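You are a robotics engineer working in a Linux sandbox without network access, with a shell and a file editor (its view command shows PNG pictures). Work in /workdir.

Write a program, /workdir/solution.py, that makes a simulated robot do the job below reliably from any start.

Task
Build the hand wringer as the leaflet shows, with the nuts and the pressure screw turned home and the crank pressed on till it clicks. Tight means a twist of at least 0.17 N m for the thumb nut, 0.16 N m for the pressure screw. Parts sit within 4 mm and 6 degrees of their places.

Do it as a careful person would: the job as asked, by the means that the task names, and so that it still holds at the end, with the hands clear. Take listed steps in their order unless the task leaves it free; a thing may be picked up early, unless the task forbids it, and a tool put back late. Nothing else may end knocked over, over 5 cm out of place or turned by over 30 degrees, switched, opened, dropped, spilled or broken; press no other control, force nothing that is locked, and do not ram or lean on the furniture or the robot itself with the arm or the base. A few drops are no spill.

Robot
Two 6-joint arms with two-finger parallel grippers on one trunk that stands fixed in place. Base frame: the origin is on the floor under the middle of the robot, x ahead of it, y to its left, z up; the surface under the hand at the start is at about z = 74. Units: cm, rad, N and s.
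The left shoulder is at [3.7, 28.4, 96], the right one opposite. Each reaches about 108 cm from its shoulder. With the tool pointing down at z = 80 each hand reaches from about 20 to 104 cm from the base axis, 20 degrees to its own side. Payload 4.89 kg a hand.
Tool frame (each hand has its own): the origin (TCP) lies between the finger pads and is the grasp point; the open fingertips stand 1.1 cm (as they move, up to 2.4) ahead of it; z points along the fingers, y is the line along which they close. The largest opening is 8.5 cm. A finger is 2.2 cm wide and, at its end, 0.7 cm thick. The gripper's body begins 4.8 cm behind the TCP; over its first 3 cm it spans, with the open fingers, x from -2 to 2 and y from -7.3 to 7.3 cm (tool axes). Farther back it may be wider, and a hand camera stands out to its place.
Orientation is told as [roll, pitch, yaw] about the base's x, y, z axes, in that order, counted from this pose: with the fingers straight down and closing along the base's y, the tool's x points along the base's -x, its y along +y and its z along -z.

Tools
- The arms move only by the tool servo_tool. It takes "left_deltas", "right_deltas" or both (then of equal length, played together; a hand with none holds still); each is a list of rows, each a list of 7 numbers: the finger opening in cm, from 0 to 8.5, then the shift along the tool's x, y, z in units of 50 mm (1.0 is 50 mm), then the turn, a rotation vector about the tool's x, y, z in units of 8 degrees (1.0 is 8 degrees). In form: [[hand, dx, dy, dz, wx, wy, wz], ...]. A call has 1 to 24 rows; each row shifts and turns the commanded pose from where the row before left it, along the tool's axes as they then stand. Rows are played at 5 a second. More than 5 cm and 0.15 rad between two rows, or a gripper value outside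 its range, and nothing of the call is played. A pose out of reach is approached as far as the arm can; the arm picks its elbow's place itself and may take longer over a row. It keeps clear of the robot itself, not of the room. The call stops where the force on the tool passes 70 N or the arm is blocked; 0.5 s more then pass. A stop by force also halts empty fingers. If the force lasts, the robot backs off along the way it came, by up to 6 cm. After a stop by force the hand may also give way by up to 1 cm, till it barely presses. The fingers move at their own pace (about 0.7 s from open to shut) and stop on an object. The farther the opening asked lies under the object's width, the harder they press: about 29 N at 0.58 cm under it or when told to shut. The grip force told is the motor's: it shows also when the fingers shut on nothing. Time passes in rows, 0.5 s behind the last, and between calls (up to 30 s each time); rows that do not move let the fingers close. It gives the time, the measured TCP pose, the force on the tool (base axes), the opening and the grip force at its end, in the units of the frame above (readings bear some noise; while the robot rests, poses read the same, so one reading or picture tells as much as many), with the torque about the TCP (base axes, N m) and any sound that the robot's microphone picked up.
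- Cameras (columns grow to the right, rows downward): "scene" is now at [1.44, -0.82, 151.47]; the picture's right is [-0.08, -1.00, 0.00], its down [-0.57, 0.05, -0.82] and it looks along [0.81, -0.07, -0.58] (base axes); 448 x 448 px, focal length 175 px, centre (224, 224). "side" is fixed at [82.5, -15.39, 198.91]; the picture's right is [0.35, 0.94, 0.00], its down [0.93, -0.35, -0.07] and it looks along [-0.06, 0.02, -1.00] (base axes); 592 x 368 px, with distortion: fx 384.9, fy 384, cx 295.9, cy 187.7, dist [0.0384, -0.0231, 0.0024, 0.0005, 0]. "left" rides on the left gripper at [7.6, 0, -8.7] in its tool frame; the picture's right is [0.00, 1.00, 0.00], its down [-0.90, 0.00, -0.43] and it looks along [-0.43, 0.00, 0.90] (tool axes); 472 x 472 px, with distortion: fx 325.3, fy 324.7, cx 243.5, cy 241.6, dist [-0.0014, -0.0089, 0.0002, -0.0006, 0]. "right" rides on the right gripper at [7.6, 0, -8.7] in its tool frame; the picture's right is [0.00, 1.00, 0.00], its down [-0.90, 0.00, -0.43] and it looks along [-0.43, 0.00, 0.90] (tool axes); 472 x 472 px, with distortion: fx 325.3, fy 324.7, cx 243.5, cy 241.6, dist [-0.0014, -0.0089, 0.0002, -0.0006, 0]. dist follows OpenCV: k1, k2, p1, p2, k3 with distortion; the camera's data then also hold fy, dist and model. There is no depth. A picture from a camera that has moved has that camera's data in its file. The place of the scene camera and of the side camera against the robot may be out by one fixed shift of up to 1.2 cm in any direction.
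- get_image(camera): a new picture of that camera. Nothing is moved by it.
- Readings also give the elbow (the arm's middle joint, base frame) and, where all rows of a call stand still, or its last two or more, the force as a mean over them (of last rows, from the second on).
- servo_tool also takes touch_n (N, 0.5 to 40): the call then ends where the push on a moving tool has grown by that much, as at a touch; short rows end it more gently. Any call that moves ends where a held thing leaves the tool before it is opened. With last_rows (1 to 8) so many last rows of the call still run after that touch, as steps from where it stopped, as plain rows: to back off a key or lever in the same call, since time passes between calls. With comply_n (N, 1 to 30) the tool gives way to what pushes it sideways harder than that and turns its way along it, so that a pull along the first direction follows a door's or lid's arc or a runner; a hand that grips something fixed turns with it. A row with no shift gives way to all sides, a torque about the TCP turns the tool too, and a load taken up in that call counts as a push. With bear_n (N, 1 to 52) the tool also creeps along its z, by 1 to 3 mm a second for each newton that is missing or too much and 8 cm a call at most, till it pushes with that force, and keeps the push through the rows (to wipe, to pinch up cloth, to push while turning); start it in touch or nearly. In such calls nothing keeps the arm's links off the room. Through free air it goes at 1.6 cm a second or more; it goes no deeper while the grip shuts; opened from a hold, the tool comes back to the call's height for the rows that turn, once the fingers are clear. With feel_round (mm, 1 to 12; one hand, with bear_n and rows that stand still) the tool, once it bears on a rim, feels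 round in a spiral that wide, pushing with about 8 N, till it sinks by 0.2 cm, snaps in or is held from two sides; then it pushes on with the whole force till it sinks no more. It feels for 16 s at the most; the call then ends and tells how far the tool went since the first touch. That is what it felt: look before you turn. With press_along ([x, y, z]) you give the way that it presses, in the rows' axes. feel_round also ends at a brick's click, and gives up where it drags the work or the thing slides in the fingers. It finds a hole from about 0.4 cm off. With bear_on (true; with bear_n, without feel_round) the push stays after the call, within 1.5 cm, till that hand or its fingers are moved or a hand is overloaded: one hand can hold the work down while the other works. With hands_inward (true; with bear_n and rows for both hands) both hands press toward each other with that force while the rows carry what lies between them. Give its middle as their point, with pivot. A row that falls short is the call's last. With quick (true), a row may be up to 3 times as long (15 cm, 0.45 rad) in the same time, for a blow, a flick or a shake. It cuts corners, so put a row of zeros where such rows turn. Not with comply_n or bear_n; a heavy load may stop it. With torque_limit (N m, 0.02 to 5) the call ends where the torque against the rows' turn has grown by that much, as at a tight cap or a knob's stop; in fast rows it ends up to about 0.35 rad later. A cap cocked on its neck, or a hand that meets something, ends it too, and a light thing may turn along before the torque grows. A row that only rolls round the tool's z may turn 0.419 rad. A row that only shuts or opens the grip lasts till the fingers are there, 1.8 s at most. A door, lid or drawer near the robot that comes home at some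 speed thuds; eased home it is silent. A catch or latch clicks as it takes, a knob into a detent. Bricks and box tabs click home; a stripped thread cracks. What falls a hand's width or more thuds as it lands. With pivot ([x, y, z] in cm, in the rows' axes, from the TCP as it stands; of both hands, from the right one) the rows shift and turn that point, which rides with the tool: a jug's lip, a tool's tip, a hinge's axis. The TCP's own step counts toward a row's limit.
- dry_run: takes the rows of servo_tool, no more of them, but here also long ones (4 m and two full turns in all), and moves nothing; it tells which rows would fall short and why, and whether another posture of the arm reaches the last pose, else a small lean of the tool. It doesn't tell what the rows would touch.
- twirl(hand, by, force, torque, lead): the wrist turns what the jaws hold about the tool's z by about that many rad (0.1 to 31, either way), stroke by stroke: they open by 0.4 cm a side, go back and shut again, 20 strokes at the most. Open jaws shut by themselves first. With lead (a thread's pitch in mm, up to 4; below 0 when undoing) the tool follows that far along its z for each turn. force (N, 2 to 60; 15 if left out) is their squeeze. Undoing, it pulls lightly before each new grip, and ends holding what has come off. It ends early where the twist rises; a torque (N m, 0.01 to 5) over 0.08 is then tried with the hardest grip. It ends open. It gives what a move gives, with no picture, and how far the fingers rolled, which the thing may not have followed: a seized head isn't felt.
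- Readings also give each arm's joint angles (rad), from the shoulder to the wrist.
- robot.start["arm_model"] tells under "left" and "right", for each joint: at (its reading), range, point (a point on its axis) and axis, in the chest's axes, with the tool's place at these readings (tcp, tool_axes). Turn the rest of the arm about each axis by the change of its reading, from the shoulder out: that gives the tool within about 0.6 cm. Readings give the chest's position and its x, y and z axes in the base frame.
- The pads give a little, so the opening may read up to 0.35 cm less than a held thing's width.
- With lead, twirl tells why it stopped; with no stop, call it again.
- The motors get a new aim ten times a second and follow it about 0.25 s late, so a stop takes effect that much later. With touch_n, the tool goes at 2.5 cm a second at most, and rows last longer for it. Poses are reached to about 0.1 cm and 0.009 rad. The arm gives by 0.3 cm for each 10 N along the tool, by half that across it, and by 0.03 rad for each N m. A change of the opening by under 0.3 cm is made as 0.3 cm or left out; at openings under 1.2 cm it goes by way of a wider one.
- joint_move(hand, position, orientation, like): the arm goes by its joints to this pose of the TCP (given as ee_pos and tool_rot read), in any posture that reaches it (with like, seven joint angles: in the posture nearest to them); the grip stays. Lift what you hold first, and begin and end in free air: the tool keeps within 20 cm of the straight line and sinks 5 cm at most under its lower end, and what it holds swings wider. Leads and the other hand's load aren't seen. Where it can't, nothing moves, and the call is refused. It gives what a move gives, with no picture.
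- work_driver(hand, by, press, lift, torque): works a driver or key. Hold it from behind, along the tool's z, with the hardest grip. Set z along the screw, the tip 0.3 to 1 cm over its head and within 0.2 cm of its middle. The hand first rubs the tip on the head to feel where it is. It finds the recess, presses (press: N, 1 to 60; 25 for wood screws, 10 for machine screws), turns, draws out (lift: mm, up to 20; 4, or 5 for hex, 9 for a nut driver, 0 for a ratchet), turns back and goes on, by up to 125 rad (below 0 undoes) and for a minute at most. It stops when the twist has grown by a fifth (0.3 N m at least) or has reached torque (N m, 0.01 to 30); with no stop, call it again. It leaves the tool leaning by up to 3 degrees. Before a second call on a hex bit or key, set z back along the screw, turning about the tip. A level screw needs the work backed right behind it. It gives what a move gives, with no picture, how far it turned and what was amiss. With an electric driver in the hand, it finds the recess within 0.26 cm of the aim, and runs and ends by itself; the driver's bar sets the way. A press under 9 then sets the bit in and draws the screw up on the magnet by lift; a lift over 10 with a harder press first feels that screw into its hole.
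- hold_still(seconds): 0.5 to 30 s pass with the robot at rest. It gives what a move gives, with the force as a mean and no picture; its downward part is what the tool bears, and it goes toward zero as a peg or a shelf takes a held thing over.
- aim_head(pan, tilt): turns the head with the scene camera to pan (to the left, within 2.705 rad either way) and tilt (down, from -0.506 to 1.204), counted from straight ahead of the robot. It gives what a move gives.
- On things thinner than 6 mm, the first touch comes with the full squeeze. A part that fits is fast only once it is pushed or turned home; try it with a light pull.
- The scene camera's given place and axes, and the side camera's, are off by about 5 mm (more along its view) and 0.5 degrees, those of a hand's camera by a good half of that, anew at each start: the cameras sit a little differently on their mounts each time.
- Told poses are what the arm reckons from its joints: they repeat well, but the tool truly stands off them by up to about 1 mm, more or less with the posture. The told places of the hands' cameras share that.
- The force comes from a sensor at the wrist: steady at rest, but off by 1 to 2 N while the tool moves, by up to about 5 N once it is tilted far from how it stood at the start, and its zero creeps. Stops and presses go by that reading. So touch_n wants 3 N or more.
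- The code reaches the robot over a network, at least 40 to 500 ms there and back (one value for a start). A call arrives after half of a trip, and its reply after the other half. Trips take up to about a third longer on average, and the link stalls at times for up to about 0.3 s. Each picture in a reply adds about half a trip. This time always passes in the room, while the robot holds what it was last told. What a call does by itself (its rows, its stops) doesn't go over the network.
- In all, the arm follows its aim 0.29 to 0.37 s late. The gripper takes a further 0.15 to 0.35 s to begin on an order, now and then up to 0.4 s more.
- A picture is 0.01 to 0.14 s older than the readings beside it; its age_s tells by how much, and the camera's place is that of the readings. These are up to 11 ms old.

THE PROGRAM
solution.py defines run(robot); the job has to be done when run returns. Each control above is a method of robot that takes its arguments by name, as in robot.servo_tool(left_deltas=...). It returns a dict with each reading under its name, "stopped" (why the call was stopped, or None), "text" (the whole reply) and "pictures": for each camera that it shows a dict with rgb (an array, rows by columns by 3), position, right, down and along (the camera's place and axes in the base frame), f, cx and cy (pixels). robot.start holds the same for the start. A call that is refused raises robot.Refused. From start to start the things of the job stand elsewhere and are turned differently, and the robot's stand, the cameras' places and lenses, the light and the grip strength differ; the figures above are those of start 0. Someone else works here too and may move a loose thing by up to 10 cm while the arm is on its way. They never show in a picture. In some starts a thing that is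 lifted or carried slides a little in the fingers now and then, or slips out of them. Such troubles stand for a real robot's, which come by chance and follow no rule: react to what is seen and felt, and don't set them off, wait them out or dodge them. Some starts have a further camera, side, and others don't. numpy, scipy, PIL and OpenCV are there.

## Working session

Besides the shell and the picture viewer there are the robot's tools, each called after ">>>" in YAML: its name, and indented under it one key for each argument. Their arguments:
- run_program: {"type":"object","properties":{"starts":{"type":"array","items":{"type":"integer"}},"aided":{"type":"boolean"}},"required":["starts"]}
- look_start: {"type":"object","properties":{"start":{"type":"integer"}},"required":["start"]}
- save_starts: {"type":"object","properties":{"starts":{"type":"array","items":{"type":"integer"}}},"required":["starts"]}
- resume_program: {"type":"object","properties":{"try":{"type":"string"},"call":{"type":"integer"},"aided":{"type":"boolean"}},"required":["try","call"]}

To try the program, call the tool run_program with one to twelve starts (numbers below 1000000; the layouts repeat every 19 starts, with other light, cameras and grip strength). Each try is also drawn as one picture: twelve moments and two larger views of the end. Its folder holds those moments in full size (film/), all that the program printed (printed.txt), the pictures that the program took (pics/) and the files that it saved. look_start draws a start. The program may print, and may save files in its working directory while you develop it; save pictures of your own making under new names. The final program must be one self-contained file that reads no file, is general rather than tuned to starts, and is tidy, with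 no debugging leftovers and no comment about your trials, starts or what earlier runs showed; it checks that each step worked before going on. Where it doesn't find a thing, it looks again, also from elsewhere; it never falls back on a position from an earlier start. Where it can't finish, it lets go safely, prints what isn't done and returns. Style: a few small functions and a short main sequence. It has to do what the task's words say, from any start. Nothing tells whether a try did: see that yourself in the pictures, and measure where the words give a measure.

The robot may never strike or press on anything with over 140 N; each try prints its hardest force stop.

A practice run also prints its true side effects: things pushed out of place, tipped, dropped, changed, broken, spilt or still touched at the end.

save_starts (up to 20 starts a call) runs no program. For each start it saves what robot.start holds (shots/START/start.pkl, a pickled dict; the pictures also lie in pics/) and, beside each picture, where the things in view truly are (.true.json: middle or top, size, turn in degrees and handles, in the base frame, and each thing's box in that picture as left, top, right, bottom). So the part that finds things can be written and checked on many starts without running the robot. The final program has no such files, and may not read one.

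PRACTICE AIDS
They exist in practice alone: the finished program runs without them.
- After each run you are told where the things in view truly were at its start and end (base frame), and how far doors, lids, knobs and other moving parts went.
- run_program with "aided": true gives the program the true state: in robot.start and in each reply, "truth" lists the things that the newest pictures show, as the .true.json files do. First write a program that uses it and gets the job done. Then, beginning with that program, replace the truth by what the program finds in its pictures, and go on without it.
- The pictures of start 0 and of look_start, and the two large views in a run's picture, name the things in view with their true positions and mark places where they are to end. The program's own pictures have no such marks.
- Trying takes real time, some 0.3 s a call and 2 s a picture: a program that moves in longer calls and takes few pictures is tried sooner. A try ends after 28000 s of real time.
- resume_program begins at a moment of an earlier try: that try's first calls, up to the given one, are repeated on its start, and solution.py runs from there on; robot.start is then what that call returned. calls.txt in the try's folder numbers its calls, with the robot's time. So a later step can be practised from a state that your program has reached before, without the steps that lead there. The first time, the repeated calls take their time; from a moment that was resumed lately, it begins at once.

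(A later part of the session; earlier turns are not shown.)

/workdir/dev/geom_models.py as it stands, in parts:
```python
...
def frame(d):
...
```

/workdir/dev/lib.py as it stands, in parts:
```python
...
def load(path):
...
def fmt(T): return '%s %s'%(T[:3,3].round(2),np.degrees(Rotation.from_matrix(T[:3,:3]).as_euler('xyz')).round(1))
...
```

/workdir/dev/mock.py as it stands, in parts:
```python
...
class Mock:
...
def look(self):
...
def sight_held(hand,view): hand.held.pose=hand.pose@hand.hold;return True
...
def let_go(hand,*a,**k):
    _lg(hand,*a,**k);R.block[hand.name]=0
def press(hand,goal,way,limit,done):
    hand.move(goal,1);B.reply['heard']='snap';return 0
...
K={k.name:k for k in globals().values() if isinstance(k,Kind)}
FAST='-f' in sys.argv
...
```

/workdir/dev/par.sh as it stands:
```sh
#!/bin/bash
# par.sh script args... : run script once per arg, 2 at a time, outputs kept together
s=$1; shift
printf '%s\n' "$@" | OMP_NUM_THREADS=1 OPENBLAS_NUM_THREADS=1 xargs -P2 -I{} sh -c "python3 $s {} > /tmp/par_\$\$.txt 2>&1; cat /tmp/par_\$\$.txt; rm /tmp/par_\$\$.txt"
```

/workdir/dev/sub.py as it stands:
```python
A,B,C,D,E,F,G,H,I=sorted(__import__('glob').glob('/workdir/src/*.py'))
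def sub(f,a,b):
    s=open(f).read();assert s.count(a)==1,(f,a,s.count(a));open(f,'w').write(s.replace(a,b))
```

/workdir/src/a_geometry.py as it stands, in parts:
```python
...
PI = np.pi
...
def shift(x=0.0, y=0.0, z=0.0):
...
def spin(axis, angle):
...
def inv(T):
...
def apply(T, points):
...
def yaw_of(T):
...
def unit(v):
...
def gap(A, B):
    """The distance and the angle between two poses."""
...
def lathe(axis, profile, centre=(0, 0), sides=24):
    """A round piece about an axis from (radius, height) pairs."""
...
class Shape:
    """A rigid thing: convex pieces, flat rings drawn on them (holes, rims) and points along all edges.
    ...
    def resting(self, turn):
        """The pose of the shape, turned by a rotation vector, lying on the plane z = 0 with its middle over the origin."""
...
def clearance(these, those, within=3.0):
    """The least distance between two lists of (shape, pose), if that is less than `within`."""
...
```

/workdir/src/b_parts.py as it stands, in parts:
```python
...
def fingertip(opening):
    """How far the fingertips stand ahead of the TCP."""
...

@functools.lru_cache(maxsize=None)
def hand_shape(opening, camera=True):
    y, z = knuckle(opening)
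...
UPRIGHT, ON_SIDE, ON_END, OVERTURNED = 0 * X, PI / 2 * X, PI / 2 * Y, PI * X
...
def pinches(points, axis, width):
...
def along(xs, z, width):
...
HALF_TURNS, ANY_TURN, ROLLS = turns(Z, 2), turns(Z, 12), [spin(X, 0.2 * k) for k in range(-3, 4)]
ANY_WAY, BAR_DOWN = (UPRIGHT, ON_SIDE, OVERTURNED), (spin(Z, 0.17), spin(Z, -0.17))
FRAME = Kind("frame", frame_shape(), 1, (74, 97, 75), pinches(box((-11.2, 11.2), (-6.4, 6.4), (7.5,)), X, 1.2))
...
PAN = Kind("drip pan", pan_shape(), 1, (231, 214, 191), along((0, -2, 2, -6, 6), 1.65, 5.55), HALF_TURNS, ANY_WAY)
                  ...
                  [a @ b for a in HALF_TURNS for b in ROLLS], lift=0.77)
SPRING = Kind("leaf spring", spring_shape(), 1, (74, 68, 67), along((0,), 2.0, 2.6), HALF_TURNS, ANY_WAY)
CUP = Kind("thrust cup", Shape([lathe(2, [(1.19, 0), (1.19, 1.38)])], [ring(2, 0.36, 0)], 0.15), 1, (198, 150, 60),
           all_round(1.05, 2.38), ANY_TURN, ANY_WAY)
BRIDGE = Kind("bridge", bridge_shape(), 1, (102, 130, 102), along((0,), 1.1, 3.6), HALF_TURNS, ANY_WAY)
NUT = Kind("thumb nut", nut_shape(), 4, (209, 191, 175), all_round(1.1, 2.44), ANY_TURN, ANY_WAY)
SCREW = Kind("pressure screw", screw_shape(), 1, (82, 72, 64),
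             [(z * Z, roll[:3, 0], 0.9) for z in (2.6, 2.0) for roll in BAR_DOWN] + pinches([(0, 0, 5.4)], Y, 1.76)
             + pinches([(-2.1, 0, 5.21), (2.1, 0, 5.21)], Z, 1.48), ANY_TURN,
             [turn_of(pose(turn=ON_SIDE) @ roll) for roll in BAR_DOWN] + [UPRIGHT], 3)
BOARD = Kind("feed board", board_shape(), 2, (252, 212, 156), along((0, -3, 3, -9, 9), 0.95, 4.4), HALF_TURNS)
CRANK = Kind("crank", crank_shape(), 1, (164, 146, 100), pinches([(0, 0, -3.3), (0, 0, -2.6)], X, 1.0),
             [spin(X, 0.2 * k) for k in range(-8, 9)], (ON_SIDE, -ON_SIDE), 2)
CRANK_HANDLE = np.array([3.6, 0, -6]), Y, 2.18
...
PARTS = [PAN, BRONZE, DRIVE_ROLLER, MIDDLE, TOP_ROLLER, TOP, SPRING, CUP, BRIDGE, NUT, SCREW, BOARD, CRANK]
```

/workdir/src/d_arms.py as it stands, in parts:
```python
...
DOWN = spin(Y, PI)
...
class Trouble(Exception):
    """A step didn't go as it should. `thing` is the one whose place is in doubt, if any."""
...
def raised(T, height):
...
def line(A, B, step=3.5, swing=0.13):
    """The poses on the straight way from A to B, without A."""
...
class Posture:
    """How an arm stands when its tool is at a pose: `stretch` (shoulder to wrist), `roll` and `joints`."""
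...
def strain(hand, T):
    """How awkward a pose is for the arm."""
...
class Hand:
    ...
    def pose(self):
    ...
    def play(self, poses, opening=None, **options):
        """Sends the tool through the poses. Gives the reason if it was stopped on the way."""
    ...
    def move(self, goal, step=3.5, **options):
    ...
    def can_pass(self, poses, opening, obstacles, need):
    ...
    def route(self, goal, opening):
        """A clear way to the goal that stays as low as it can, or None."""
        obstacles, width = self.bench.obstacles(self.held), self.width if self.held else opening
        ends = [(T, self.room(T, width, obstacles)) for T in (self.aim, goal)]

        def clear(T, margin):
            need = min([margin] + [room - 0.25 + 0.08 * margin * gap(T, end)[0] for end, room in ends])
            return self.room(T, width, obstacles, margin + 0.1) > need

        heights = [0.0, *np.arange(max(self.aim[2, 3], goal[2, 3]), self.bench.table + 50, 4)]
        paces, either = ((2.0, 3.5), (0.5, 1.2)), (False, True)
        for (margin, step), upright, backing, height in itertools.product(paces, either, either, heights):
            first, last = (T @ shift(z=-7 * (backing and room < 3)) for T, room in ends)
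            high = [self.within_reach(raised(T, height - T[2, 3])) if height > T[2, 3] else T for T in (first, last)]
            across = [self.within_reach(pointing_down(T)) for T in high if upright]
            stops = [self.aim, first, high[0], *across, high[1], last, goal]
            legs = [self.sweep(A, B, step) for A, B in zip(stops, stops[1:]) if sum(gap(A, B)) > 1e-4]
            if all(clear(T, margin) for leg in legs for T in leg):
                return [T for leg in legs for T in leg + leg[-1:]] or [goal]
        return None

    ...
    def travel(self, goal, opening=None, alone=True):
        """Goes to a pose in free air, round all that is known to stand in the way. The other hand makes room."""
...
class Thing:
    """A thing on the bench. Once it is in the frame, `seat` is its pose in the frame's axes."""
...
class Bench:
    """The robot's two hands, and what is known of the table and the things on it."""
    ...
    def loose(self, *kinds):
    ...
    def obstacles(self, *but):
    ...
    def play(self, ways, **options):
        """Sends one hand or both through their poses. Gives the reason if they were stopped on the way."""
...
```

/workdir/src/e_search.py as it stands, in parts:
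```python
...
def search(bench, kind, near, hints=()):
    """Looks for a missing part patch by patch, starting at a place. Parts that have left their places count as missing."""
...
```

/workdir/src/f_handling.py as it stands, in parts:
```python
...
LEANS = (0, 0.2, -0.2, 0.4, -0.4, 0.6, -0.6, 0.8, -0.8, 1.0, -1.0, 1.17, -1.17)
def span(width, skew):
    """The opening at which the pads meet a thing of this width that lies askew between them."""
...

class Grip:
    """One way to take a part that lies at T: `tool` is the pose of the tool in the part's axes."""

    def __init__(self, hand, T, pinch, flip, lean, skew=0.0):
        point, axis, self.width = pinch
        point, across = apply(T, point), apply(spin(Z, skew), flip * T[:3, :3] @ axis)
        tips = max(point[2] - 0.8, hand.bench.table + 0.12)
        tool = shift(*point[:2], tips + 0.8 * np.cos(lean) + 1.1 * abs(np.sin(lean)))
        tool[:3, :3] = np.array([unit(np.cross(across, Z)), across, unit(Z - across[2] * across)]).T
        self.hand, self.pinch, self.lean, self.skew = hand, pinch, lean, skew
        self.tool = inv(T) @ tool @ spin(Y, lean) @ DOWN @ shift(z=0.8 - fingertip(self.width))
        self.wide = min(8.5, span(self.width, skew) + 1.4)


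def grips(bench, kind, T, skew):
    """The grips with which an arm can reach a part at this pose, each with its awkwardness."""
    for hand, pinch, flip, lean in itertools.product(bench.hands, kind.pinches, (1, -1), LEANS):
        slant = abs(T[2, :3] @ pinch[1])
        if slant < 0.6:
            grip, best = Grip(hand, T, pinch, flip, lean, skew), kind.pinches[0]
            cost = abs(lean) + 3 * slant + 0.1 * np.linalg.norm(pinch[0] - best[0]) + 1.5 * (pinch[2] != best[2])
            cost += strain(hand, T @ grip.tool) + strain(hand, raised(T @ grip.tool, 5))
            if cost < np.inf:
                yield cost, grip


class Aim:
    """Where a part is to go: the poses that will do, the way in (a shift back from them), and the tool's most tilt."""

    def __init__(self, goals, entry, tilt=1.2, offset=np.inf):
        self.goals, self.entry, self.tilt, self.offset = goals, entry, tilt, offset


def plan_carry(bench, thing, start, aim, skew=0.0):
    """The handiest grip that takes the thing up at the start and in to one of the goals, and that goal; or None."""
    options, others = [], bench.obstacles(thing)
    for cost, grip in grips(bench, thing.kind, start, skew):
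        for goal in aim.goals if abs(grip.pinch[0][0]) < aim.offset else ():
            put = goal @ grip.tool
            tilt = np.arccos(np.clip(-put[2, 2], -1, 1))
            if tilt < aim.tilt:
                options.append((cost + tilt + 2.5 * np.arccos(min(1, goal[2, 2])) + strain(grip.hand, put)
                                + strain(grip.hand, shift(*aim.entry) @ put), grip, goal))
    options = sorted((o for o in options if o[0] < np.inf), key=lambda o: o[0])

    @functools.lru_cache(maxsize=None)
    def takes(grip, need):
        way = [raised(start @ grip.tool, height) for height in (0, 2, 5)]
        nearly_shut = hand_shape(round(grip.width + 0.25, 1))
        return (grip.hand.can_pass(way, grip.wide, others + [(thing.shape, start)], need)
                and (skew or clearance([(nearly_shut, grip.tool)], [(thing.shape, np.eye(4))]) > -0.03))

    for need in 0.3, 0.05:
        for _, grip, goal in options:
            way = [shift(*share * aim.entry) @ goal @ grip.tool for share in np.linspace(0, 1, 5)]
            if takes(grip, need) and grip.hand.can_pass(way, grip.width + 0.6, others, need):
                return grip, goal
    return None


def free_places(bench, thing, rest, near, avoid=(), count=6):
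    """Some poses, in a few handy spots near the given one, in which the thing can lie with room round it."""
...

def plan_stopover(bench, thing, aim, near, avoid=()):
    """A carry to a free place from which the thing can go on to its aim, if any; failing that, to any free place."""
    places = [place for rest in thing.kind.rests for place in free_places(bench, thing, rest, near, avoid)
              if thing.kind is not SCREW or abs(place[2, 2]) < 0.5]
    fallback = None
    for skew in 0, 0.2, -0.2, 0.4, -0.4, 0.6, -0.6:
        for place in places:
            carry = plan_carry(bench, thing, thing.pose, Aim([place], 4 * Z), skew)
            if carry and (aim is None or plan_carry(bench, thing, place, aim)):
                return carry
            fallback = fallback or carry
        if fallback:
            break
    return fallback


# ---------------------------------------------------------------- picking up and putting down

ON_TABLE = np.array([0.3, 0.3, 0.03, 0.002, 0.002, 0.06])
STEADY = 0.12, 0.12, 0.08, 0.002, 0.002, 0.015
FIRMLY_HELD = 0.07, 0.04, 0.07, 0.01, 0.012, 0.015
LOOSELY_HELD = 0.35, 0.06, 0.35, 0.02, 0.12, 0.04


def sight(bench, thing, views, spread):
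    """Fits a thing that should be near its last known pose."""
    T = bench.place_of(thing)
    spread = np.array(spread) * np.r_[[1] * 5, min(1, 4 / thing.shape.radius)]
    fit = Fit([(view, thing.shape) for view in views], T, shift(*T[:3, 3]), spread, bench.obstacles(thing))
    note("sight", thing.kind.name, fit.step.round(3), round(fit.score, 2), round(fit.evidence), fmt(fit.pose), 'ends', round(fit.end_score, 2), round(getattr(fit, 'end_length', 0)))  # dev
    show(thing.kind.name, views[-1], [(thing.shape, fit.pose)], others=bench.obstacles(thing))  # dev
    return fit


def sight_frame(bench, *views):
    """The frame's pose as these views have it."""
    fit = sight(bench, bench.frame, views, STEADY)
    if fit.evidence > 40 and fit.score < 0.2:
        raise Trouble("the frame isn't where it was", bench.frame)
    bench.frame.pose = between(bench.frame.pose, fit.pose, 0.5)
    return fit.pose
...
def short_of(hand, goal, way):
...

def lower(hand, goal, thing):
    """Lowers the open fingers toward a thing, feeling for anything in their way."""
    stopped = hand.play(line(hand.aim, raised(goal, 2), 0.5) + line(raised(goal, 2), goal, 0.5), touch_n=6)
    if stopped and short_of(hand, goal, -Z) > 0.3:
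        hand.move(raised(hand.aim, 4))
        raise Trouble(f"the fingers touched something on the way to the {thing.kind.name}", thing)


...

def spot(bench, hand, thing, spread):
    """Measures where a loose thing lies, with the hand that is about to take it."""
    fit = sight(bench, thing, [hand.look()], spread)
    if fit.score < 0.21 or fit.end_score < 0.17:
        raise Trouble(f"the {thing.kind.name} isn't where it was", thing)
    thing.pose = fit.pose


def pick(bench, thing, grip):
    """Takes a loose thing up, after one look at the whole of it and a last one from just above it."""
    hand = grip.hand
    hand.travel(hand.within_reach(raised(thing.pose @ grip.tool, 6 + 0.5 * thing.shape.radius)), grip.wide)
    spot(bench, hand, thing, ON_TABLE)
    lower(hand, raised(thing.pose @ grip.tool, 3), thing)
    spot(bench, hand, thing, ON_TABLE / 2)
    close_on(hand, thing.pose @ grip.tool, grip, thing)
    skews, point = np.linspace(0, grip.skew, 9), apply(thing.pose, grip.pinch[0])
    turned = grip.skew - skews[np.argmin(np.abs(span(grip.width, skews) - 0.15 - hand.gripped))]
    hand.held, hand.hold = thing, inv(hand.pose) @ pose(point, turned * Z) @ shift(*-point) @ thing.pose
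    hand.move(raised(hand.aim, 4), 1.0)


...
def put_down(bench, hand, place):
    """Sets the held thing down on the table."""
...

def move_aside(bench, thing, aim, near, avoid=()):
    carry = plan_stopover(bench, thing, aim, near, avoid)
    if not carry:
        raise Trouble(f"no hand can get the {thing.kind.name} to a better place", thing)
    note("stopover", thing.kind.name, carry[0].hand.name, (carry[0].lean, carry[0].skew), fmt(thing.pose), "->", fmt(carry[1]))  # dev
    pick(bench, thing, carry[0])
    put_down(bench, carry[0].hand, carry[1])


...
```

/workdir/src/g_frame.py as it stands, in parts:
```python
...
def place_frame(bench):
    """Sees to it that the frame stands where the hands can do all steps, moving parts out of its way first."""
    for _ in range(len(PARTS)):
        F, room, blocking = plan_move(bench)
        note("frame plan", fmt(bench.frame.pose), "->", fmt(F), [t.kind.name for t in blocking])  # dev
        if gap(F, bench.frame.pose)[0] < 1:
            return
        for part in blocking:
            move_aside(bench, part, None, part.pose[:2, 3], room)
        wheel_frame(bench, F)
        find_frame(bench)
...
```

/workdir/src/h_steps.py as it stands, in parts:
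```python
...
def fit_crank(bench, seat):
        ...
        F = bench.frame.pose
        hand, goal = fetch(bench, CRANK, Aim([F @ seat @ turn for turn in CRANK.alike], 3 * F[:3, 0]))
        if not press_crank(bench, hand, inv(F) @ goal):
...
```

```bash
cd /workdir && cat > dev/tmp/e1.py <<'E'
exec(open('/workdir/dev/sub.py').read())
s=open(F).read()
a,b=s.index('class Grip:'),s.index('class Aim:')
s=s[:a]+'''class Grip:
    """One way to take a part that lies at T: `tool` is the pose of the tool in the part's axes.

    The tool leans about the line along which it closes. That line may be turned by `skew` from the pinch's, and kept
    `level` where the pinch's line slants.
    """

    def __init__(self, hand, T, pinch, flip, lean, skew=0.0, level=False):
        point, axis, self.width = pinch
        point, across = apply(T, point), apply(spin(Z, skew), flip * T[:3, :3] @ axis)
        tips = max(point[2] - 0.8 - level * abs(across[2]) * self.width / 2, hand.bench.table + 0.12)
        across = unit(across * (1, 1, not level))
        tool = shift(*point[:2], tips + 0.8 * np.cos(lean) + 1.1 * abs(np.sin(lean)))
        tool[:3, :3] = np.array([unit(np.cross(across, Z)), across, unit(Z - across[2] * across)]).T
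        self.hand, self.pinch, self.lean, self.skew = hand, pinch, lean, skew
        self.tool = inv(T) @ tool @ spin(Y, lean) @ DOWN @ shift(z=0.8 - fingertip(self.width))
        self.wide = min(8.5, span(self.width, skew) + 1.4)

    def suits(self, thing, T, others, need):
        """Whether the hand has room to take the thing so at this pose, and meets it with the pads alone."""
        way = [raised(T @ self.tool, height) for height in (0, 2, 5)]
        nearly_shut = hand_shape(round(self.width + 0.25, 1))
        return (self.hand.can_pass(way, self.wide, others + [(thing.shape, T)], need)
                and (self.skew or clearance([(nearly_shut, self.tool)], [(thing.shape, np.eye(4))]) > -0.03))


def grips(bench, kind, T, skew=0.0):
    """The grips with which an arm can reach a part at this pose, each with its awkwardness."""
    for hand, pinch, flip, lean, level in itertools.product(bench.hands, kind.pinches, (1, -1), LEANS, (False, True)):
        slant = abs(T[2, :3] @ pinch[1])
        if 0.08 * level <= slant < 0.6:
            grip, best = Grip(hand, T, pinch, flip, lean, skew, level), kind.pinches[0]
            cost = abs(lean) + 3 * slant + level + 0.1 * np.linalg.norm(pinch[0] - best[0]) + 1.5 * (pinch[2] != best[2])
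            cost += strain(hand, T @ grip.tool) + strain(hand, raised(T @ grip.tool, 5))
            if cost < np.inf:
                yield cost, grip


'''+s[b:]
a,b=s.index('    @functools.lru_cache(maxsize=None)\n    def takes'),s.index('    for need in 0.3, 0.05:')
s=s[:a].rstrip('\n')+'\n    takes = functools.cache(lambda grip, need: grip.suits(thing, start, others, need))\n'+s[b:]
a,b=s.index('def plan_stopover('),s.index('# ---------------------------------------------------------------- picking up')
s=s[:a]+'''def plan_stopover(bench, thing, aim, near, avoid=()):
    """A carry to a free place from which the thing can go on to its aim, if any; failing that, to any free place."""
    places = [place for rest in thing.kind.rests for place in free_places(bench, thing, rest, near, avoid)
              if thing.kind is not SCREW or abs(place[2, 2]) < 0.5]
    fallback = None
    for skew in 0, 0.2, -0.2, 0.4, -0.4, 0.6, -0.6:
        for place in places:
            carry = plan_carry(bench, thing, thing.pose, Aim([place], 4 * Z), skew)
            if carry and (aim is None or plan_carry(bench, thing, place, aim)):
                return carry
            fallback = fallback or carry
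        if fallback:
            break
    return fallback


def apart(pair, T, others):
    """Whether two hands have room for their grips on a thing at this pose, also a little drawn back."""
    arms = [Posture(grip.hand.side, T @ grip.tool).joints for grip in pair]
    return np.linalg.norm(arms[0][:, None] - arms[1], axis=2).min() > 18 and all(
        grip.hand.can_pass([T @ grip.tool @ shift(z=-back) for back in (0, 7)], grip.wide, others, 3) for grip in pair)


def plan_handover(bench, thing, near):
    """Two hands' grips that together set a long part upright, its pose as it changes hands, and its new place; or None."""
    others, places = bench.obstacles(thing), list(free_places(bench, thing, thing.kind.rests[0], near))
    meetings = [pose((x, y, bench.table + 22), turn) for x, y in ((56, 0), (56, 20), (56, -20))
                for turn in Rotation.random(150, random_state=0).as_rotvec()]

    @functools.cache
    def strains(grip):
        return np.array([strain(grip.hand, T @ grip.tool) + 0.5 * (T[2, :3] @ grip.tool[:3, 2]) for T in meetings])

    def suitable(T):
        return [(cost, grip) for cost, grip in grips(bench, thing.kind, T)
                if abs(grip.pinch[0][0]) < 3.5 and abs(grip.lean) < 0.7 and grip.suits(thing, T, others, 0.05)]

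    firsts = suitable(thing.pose)
    for place in places[:8 * bool(firsts)]:
        pairs = [(a + b, first, second) for a, first in firsts for b, second in suitable(place) if first.hand is not second.hand]
        for _, *pair in sorted(pairs, key=lambda pair: pair[0]):
            if clearance(*([(hand_shape(round(grip.wide, 1)), grip.tool @ shift(z=-back)) for back in (0, 3)] for grip in pair)) > 0.4:
                total = sum(map(strains, pair))
                for k in np.argsort(total)[:20]:
                    T = meetings[k]
                    if total[k] < 1 and apart(pair, T, others) and clearance([(thing.shape, T)], others) > 2.5:
                        return *pair, T, place
    return None


'''+s[b:]
a,b=s.index('def lower('),s.index('def spot(')
s=s[:a]+'''def approach(hand, goal, thing, way=-Z):
    """Brings the open fingers to a thing along a direction, feeling for anything in their way."""
    before = shift(*-2 * way) @ goal
    stopped = hand.play(line(hand.aim, before, 0.5) + line(before, goal, 0.5), touch_n=6)
    if stopped and short_of(hand, goal, way) > 0.3:
        hand.move(shift(*-4 * way) @ hand.aim)
        raise Trouble(f"the fingers touched something on the way to the {thing.kind.name}", thing)


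def close_on(hand, take, grip, thing, way=-Z):
    """Brings the open fingers round a thing and shuts them on it."""
    approach(hand, take, thing, way)
    hand.gripped = hand.grip(grip.width - 1.0)
    if not max(0.25, grip.width - 0.6) < hand.gripped < span(grip.width, grip.skew) + 0.3:
        hand.grip(min(8.5, max(grip.wide, hand.gripped + 0.7)))
        hand.move(shift(*-5 * way) @ hand.aim)
        raise Trouble(f"the fingers missed the {thing.kind.name}", thing)


'''+s[b:]
a,b=s.index('def move_aside('),s.index('def press(')
s=s[:a]+'''def hand_over(bench, thing, first, second, meeting, place):
    """Takes a part up with one hand, passes it to the other and sets it down."""
    giver, taker = first.hand, second.hand
    note("handover", thing.kind.name, giver.name, first.pinch, first.lean, second.pinch, second.lean, fmt(meeting))  # dev
    pick(bench, thing, first)
    giver.travel(meeting @ inv(giver.hold))
    sight_held(giver, giver.look())
    taker.travel(thing.pose @ second.tool @ shift(z=-6), second.wide, alone=False)
    spot(bench, taker, thing, IN_THE_AIR)
    close_on(taker, thing.pose @ second.tool, second, thing, taker.aim[:3, 2])
    taker.held, taker.hold = thing, inv(taker.pose) @ thing.pose
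    let_go(giver, -7 * giver.aim[:3, 2])
    put_down(bench, taker, place)


def move_aside(bench, thing, aim, near, avoid=()):
    """Sets a part down at a better place. Tells whether a hand could get at it."""
    carry = plan_stopover(bench, thing, aim, near, avoid)
    if carry:
        note("stopover", thing.kind.name, carry[0].hand.name, (carry[0].lean, carry[0].skew), fmt(thing.pose), "->", fmt(carry[1]))  # dev
        pick(bench, thing, carry[0])
        put_down(bench, carry[0].hand, carry[1])
    return bool(carry)


def rearrange(bench, thing, aim):
    """Helps a part on that no grip takes to its aim: turns it over, moves it, or moves a part that hems it in."""
    here = apply(thing.pose, thing.shape.centre)[:2]
    near = 55, 0.7 * aim.goals[0][1, 3] + 0.3 * here[1]
    plan = thing.kind in (PAN, SPRING, BRIDGE) and thing.pose[2, 2] < 0.5 and plan_handover(bench, thing, near)
    if plan:
        hand_over(bench, thing, *plan)
    elif not move_aside(bench, thing, aim, near):
        gaps = {other: clearance([(other.shape, other.pose)], [(thing.shape, thing.pose)], 7) for other in bench.loose(*PARTS)}
        room = [(Shape([lathe(2, [(7, 0), (7, 1)])]), shift(*here)), (thing.shape, thing.pose)]
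        if not any(move_aside(bench, other, None, other.pose[:2, 3], room)
                   for other in sorted(gaps, key=gaps.get) if other is not thing and gaps[other] < 7):
            raise Trouble(f"no hand can get at the {thing.kind.name}", thing)


def fetch(bench, kind, aim):
    """Picks up a part with a grip that can take it to its aim, if need be after setting it down on the way."""
    for _ in range(5):
        if not bench.loose(kind):
            search(bench, kind, bench.frame.pose[:2, 3])
        things = sorted(bench.loose(kind), key=lambda thing: gap(thing.pose, aim.goals[0])[0])
        for thing in things:
            carry = plan_carry(bench, thing, thing.pose, aim)
            if carry:
                note("carry", kind.name, carry[0].hand.name, carry[0].lean, carry[0].pinch[0], fmt(carry[1] @ carry[0].tool))  # dev
                pick(bench, thing, carry[0])
                return carry[0].hand, carry[1]
        rearrange(bench, things[0], aim)
    raise Trouble(f"no grip takes the {kind.name} to its place")


'''+s[b:]
open(F,'w').write(s)
sub(F,'    lower(hand, raised(thing.pose @ grip.tool, 3), thing)','    approach(hand, raised(thing.pose @ grip.tool, 3), thing)')
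sub(F,'STEADY = 0.12','IN_THE_AIR = 0.25, 0.25, 0.25, 0.02, 0.02, 0.06\nSTEADY = 0.12')
sub(G,'''            move_aside(bench, part, None, part.pose[:2, 3], room)
''','''            if not move_aside(bench, part, None, part.pose[:2, 3], room):
                raise Trouble(f"no hand can get the {part.kind.name} out of the frame's way", part)
''')
sub(D,'''        obstacles, width = self.bench.obstacles(self.held), self.width if self.held else opening
''','''        obstacles, width = self.bench.obstacles(self.held), self.width if self.held else opening
        obstacles += [(hand_shape(other.width), other.pose) for other in self.bench.hands if other is not self]
''')
sub(B,'''along((0,), 2.0, 2.6), HALF_TURNS, ANY_WAY)''','''
              along((0, -1.7, 1.7, -3.4, 3.4), 2.0, 2.6) + pinches([(-1.6, 0, 2.36), (1.6, 0, 2.36)], Z, 0.48), HALF_TURNS, ANY_WAY)''')
sub(B,'(74, 68, 67), \n','(74, 68, 67),\n')
sub(B,'along((0,), 1.1, 3.6), HALF_TURNS','along((0,), 1.1, 3.6) + along((-3.2, 3.2), 1.0, 2.8), HALF_TURNS')
sub(B,'''pinches([(0, 0, -3.3), (0, 0, -2.6)], X, 1.0),
             [spin(X, 0.2 * k) for k in range(-8, 9)], (ON_SIDE, -ON_SIDE), 2)''','''
             pinches([(0, 0, -3.3), (0, 0, -2.6)], X, 1.0) + pinches([(2.6, 0, -6)], Z, 2.18),
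             [spin(X, 0.2 * k) for k in range(-8, 9)], (ON_SIDE, -ON_SIDE, -ON_END), 2)''')
sub(B,'(164, 146, 100), \n','(164, 146, 100),\n')
sub(H,'for turn in CRANK.alike], 3 * F[:3, 0]))','for turn in CRANK.alike], 3 * F[:3, 0], offset=1))')
E
python3 dev/tmp/e1.py; python3 --version; cat > dev/tmp/ho.py <<'E'
src=open('/workdir/dev/mock.py').read().split("FAST='-f'")[0];exec(src);FAST=False
def note(*a):
    if a[0] in ('handover','stopover','carry'): print('   ',*a)
s=int(sys.argv[1])
for name,turn in ('leaf spring',2.62*X),('leaf spring',ON_SIDE),('drip pan',PI*X),('bridge',PI*X),('thumb nut',PI*X),('thumb nut',ON_SIDE),('thrust cup',PI*X),('top bearing',PI*X),('bronze bearing',ON_SIDE),('middle bearing',ON_END),('crank',-ON_END):
    R=Mock();B=Bench(R);th,B.rim=pickle.load(open('/workdir/dev/tmp/lay_%d.pk'%s,'rb'))[:2]
    B.things=[Thing(K[n],T) for n,T in th];B.frame=B.loose(FRAME)[0];WORST=[];BUSY=[None];STEP=name
    t=B.loose(K[name])[0];B.things=[x for x in B.things if x is t or x.kind is not t.kind]
    t.pose=pose((*t.pose[:2,3],74),yaw_of(t.pose)*Z)@t.shape.resting(turn);t0=time.time();print(s,name,np.round(turn,1))
    F=B.frame.pose;z={'leaf spring':14.45,'drip pan':1.55,'bridge':19.2,'thumb nut':21,'thrust cup':17}.get(name,18.6)
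    aim=Aim([F@shift(15.35,0,8.8)@u for u in CRANK.alike],3*F[:3,0],offset=1) if name=='crank' else Aim([F@shift(11.2*('bearing' in name),0,z)@u for u in t.kind.alike],3*Z,offset=4,tilt=.1 if name=='thumb nut' else 1.2)
    try: fetch(B,t.kind,aim)
    except Trouble as e: print('    FAIL',e)
    print('    cpu',round(time.time()-t0),sorted(WORST)[:1])
E
dev/par.sh dev/tmp/ho.py 1 5 | cut -c1-220
```

```text
Python 3.13.15
5 leaf spring [2.6 0.  0. ]
    handover leaf spring right (array([3.4, 0. , 2. ]), array([0., 1., 0.]), 2.6) -0.6 (array([0., 0., 2.]), array([0., 1., 0.]), 2.6) 0 [56. 20. 96.] [ 57.4 -37.  162.4]
Traceback (most recent call last):
  File "/workdir/dev/tmp/ho.py", line 12, in <module>
    try: fetch(B,t.kind,aim)
         ~~~~~^^^^^^^^^^^^^^
  File "/workdir/src/f_handling.py", line 305, in fetch
    rearrange(bench, things[0], aim)
    ~~~~~~~~~^^^^^^^^^^^^^^^^^^^^^^^
  File "/workdir/src/f_handling.py", line 284, in rearrange
    hand_over(bench, thing, *plan)
    ~~~~~~~~~^^^^^^^^^^^^^^^^^^^^^
  File "/workdir/src/f_handling.py", line 262, in hand_over
    close_on(taker, thing.pose @ second.tool, second, thing, taker.aim[:3, 2])
    ~~~~~~~~^^^^^^^^^^^^^^^^^^^^^^^^^^^^^^^^^^^^^^^^^^^^^^^^^^^^^^^^^^^^^^^^^^
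TypeError: close_on() takes 4 positional arguments but 5 were given
1 leaf spring [2.6 0.  0. ]
    stopover bridge left (0, 0) [57.09 38.85 74.04] [   0.    -0.  -179.3] -> [62.9  40.06 74.  ] [0. 0. 0.]
    handover leaf spring left (array([1.7, 0. , 2. ]), array([0., 1., 0.]), 2.6) -0.2 (array([-1.7,  0. ,  2. ]), array([0., 1., 0.]), 2.6) -0.6 [ 56. -20.  96.] [110.3  64.2  49.8]
Traceback (most recent call last):
  File "/workdir/dev/tmp/ho.py", line 12, in <module>
    try: fetch(B,t.kind,aim)
         ~~~~~^^^^^^^^^^^^^^
  File "/workdir/src/f_handling.py", line 305, in fetch
    rearrange(bench, things[0], aim)
    ~~~~~~~~~^^^^^^^^^^^^^^^^^^^^^^^
  File "/workdir/src/f_handling.py", line 284, in rearrange
    hand_over(bench, thing, *plan)
    ~~~~~~~~~^^^^^^^^^^^^^^^^^^^^^
  File "/workdir/src/f_handling.py", line 262, in hand_over
    close_on(taker, thing.pose @ second.tool, second, thing, taker.aim[:3, 2])
    ~~~~~~~~^^^^^^^^^^^^^^^^^^^^^^^^^^^^^^^^^^^^^^^^^^^^^^^^^^^^^^^^^^^^^^^^^^
TypeError: close_on() takes 4 positional arguments but 5 were given
```

```bash
cd /workdir && wc -l src/*.py && cat dev/mock.py && cat dev/par.sh && cat dev/tmp/ho.py
```

```text
   178 src/a_geometry.py
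   198 src/b_parts.py
   182 src/c_vision.py
   292 src/d_arms.py
   369 src/e_search.py
   365 src/f_handling.py
    98 src/g_frame.py
   259 src/h_steps.py
    56 src/i_main.py
  1997 total
"kinematic mock: plans the whole job on a surveyed layout"
exec(open('/workdir/dev/lib.py').read())
import copy,types,traceback
V='-v' in sys.argv
class Mock:
    class Refused(Exception): pass
    def __init__(s):
        s.start=pickle.load(open('/workdir/shots/0/start.pkl','rb'));s.T={n:pose((42,58*k,110),.3*k*Z)@DOWN for n,k in (('left',1),('right',-1))};s.open={'left':8.5,'right':8.5};s.block={'left':0,'right':0};s.t=0;s.calls=0;s.pics=0
        s.start.update(s.reply())
    def reply(s,**kw):
        r=dict(stopped=None,time_s=round(s.t,1));s.calls+=1
        for n,T in s.T.items():
            r[n+'_ee_pos']=T[:3,3];r[n+'_tool_rot']=Rotation.from_matrix((T@inv(DOWN))[:3,:3]).as_euler('xyz');r[n+'_opening']=max(s.open[n],s.block[n])
            r[n+'_wrist_force']=r[n+'_torque']=np.zeros(3);r[n+'_grasp_force']=0
        return {**r,**kw}
    def servo_tool(s,left_deltas=None,right_deltas=None,**o):
        for n,rows in (('left',left_deltas),('right',right_deltas)):
            for r in rows or ():
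                d,w=np.array(r[1:4])*5,np.radians(np.array(r[4:])*8)
                roll=np.abs(d).max()<1e-6 and np.abs(w[:2]).max()<1e-6
                assert 0<=r[0]<=8.5 and np.linalg.norm(d)<=5 and np.linalg.norm(w)<=(.419 if roll else .15),r
                s.T[n]=s.T[n]@pose(d,w);s.open[n]=r[0];check(n)
        assert 1<=len(left_deltas or right_deltas)<=24
        s.t+=.2*len(left_deltas or right_deltas)+.9;return s.reply()
    def twirl(s,hand,**k): s.t+=160;s.open[hand]=3.2;return s.reply(**{'stopped':'twist','fingers rolled':37})
def check(n):
    h=B.hands[n=='right'];T=R.T[n];P=Posture(h.side,T)
    if not P.sound: WORST.append((-9,STEP,n,'unsound',round(P.stretch,1),round(P.roll,2)))
    if not FAST and 'within' not in STEP:
        for t in B.things:
            if t is not h.held:
                c=clearance([(hand_shape(round(max(R.open[n],R.block[n]),1)),T)],[(t.shape,B.place_of(t))],.1)
                if c<-.25 and t is not BUSY[0]: WORST.append((round(c,2),STEP,n,t.kind.name))
def note(*a):
    if V and a[0] in ('carry','poke','crank released at','stopover','frame plan'): print('  ',*a)
    elif a[0]=='stopover': print('   stop',a[1],a[3],end=';')
    elif a[0]=='frame plan' and a[1]!=a[3]: print('   frame',a[1].split(']')[0],a[3].split(']')[0],a[4])
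    elif a[0]=='crank released at': print('   crank',a[1].split('[')[2].split()[0])
log=show=truth=save=lambda *a,**k:None
def look(self):
    R.t+=1.5;R.pics+=1;return types.SimpleNamespace(tool=self.pose,opening=self.width)
Hand.look=look
def sight(bench,thing,views,spread): return types.SimpleNamespace(pose=bench.place_of(thing),score=.6,end_score=.6,evidence=99,step=np.zeros(6))
def sight_held(hand,view): hand.held.pose=hand.pose@hand.hold;return True
Fit=lambda *a,**k:types.SimpleNamespace(step=np.zeros(6),score=1)
def find_frame(bench): pass
def look_again(bench,t): pass
_close=close_on
def close_on(hand,take,grip,thing):
    BUSY[0]=thing;R.block[hand.name]=span(grip.width,grip.skew)-.15;_close(hand,take,grip,thing)
_lg=let_go
def let_go(hand,*a,**k):
    _lg(hand,*a,**k);R.block[hand.name]=0
def press(hand,goal,way,limit,done):
    hand.move(goal,1);B.reply['heard']='snap';return 0
_pb=push_bearing
def push_bearing(b,t,s): BUSY[0]=t;_pb(b,t,s)
_wind=wind;_ss=screw_stroke
def screw_stroke(b,h,sc,slow):
    R.block[h.name]=5.2;_ss(b,h,sc,slow);R.block[h.name]=0;return sc.seat[2,3]<18.5
_bring=bring
def bring(*a,**k):
    h,s=_bring(*a,**k);B.reply['stopped']='touch';return h,s
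def plot(B,title):
    im=np.full((330,560,3),255,np.uint8);px=lambda p:np.int32(np.c_[(60-p[:,1])*3.8,(120-p[:,0])*3.8])
    cv2.polylines(im,[px(B.rim)],True,(150,150,150))
    for t in B.things:
        if t.seat is None:
            c=px(apply(t.pose,t.shape.corners));cv2.polylines(im,[cv2.convexHull(c)],True,(0,0,0) if t.kind not in (NUT,SCREW,CRANK) else (0,0,255));cv2.putText(im,t.kind.name.split()[-1][:3],tuple(c.mean(0).astype(int)),0,.35,(200,0,0))
    cv2.putText(im,title,(5,15),0,.5,(0,0,0));return im
K={k.name:k for k in globals().values() if isinstance(k,Kind)}
FAST='-f' in sys.argv
for s in [int(a) for a in sys.argv[1:] if a[0]!='-']:
    R=Mock();B=Bench(R);th,B.rim=pickle.load(open('/workdir/dev/tmp/lay_%d.pk'%s,'rb'))[:2]
    B.things=[Thing(K[n],T) for n,T in th];B.frame=B.loose(FRAME)[0];WORST=[];BUSY=[None]
    for t in B.loose(SCREW):
        if abs(t.pose[2,2])<.5: t.pose=t.pose@BAR_DOWN[int(os.environ.get('ROLL',0))]
    yaw=np.radians([o['yaw'] for o in json.load(open(glob.glob('/workdir/shots/%d/pics/*scene.true.json'%s)[0]))['things'] if 'frame' in o['name']][0])
    if abs(wrap(yaw_of(B.frame.pose)-yaw))>1: B.frame.pose=B.frame.pose@spin(Z,PI)
    print('layout',s);t0=time.time()
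    for STEP,step,*args in STEPS[3:]+[('end',clear_hands)]:
        t1=time.time();R.block={'left':0,'right':0}
        try: globals()[step.__name__](B,*args)
        except Trouble as e:
            print('   FAIL',STEP,e);cv2.imwrite('/workdir/dev/tmp/fail_%d.png'%s,plot(B,'%d %s'%(s,STEP)))
            pickle.dump(([(t.kind.name,t.pose,t.seat) for t in B.things],B.rim),open('/workdir/dev/tmp/fail_%d.pk'%s,'wb'));break
        except Exception: traceback.print_exc(file=sys.stdout);break
        if time.time()-t1>15: print('   slow',STEP,round(time.time()-t1))
    seen=set()
    for w in sorted(WORST):
        if w[1:4] not in seen: seen.add(w[1:4]);print('   hit',w)
    print('   sim',round(R.t),'calls',R.calls,'pics',R.pics,'cpu',round(time.time()-t0))
#!/bin/bash
# par.sh script args... : run script once per arg, 2 at a time, outputs kept together
s=$1; shift
printf '%s\n' "$@" | OMP_NUM_THREADS=1 OPENBLAS_NUM_THREADS=1 xargs -P2 -I{} sh -c "python3 $s {} > /tmp/par_\$\$.txt 2>&1; cat /tmp/par_\$\$.txt; rm /tmp/par_\$\$.txt"
src=open('/workdir/dev/mock.py').read().split("FAST='-f'")[0];exec(src);FAST=False
def note(*a):
    if a[0] in ('handover','stopover','carry'): print('   ',*a)
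s=int(sys.argv[1])
for name,turn in ('leaf spring',2.62*X),('leaf spring',ON_SIDE),('drip pan',PI*X),('bridge',PI*X),('thumb nut',PI*X),('thumb nut',ON_SIDE),('thrust cup',PI*X),('top bearing',PI*X),('bronze bearing',ON_SIDE),('middle bearing',ON_END),('crank',-ON_END):
    R=Mock();B=Bench(R);th,B.rim=pickle.load(open('/workdir/dev/tmp/lay_%d.pk'%s,'rb'))[:2]
    B.things=[Thing(K[n],T) for n,T in th];B.frame=B.loose(FRAME)[0];WORST=[];BUSY=[None];STEP=name
    t=B.loose(K[name])[0];B.things=[x for x in B.things if x is t or x.kind is not t.kind]
    t.pose=pose((*t.pose[:2,3],74),yaw_of(t.pose)*Z)@t.shape.resting(turn);t0=time.time();print(s,name,np.round(turn,1))
    F=B.frame.pose;z={'leaf spring':14.45,'drip pan':1.55,'bridge':19.2,'thumb nut':21,'thrust cup':17}.get(name,18.6)
    aim=Aim([F@shift(15.35,0,8.8)@u for u in CRANK.alike],3*F[:3,0],offset=1) if name=='crank' else Aim([F@shift(11.2*('bearing' in name),0,z)@u for u in t.kind.alike],3*Z,offset=4,tilt=.1 if name=='thumb nut' else 1.2)
    try: fetch(B,t.kind,aim)
    except Trouble as e: print('    FAIL',e)
    print('    cpu',round(time.time()-t0),sorted(WORST)[:1])
```

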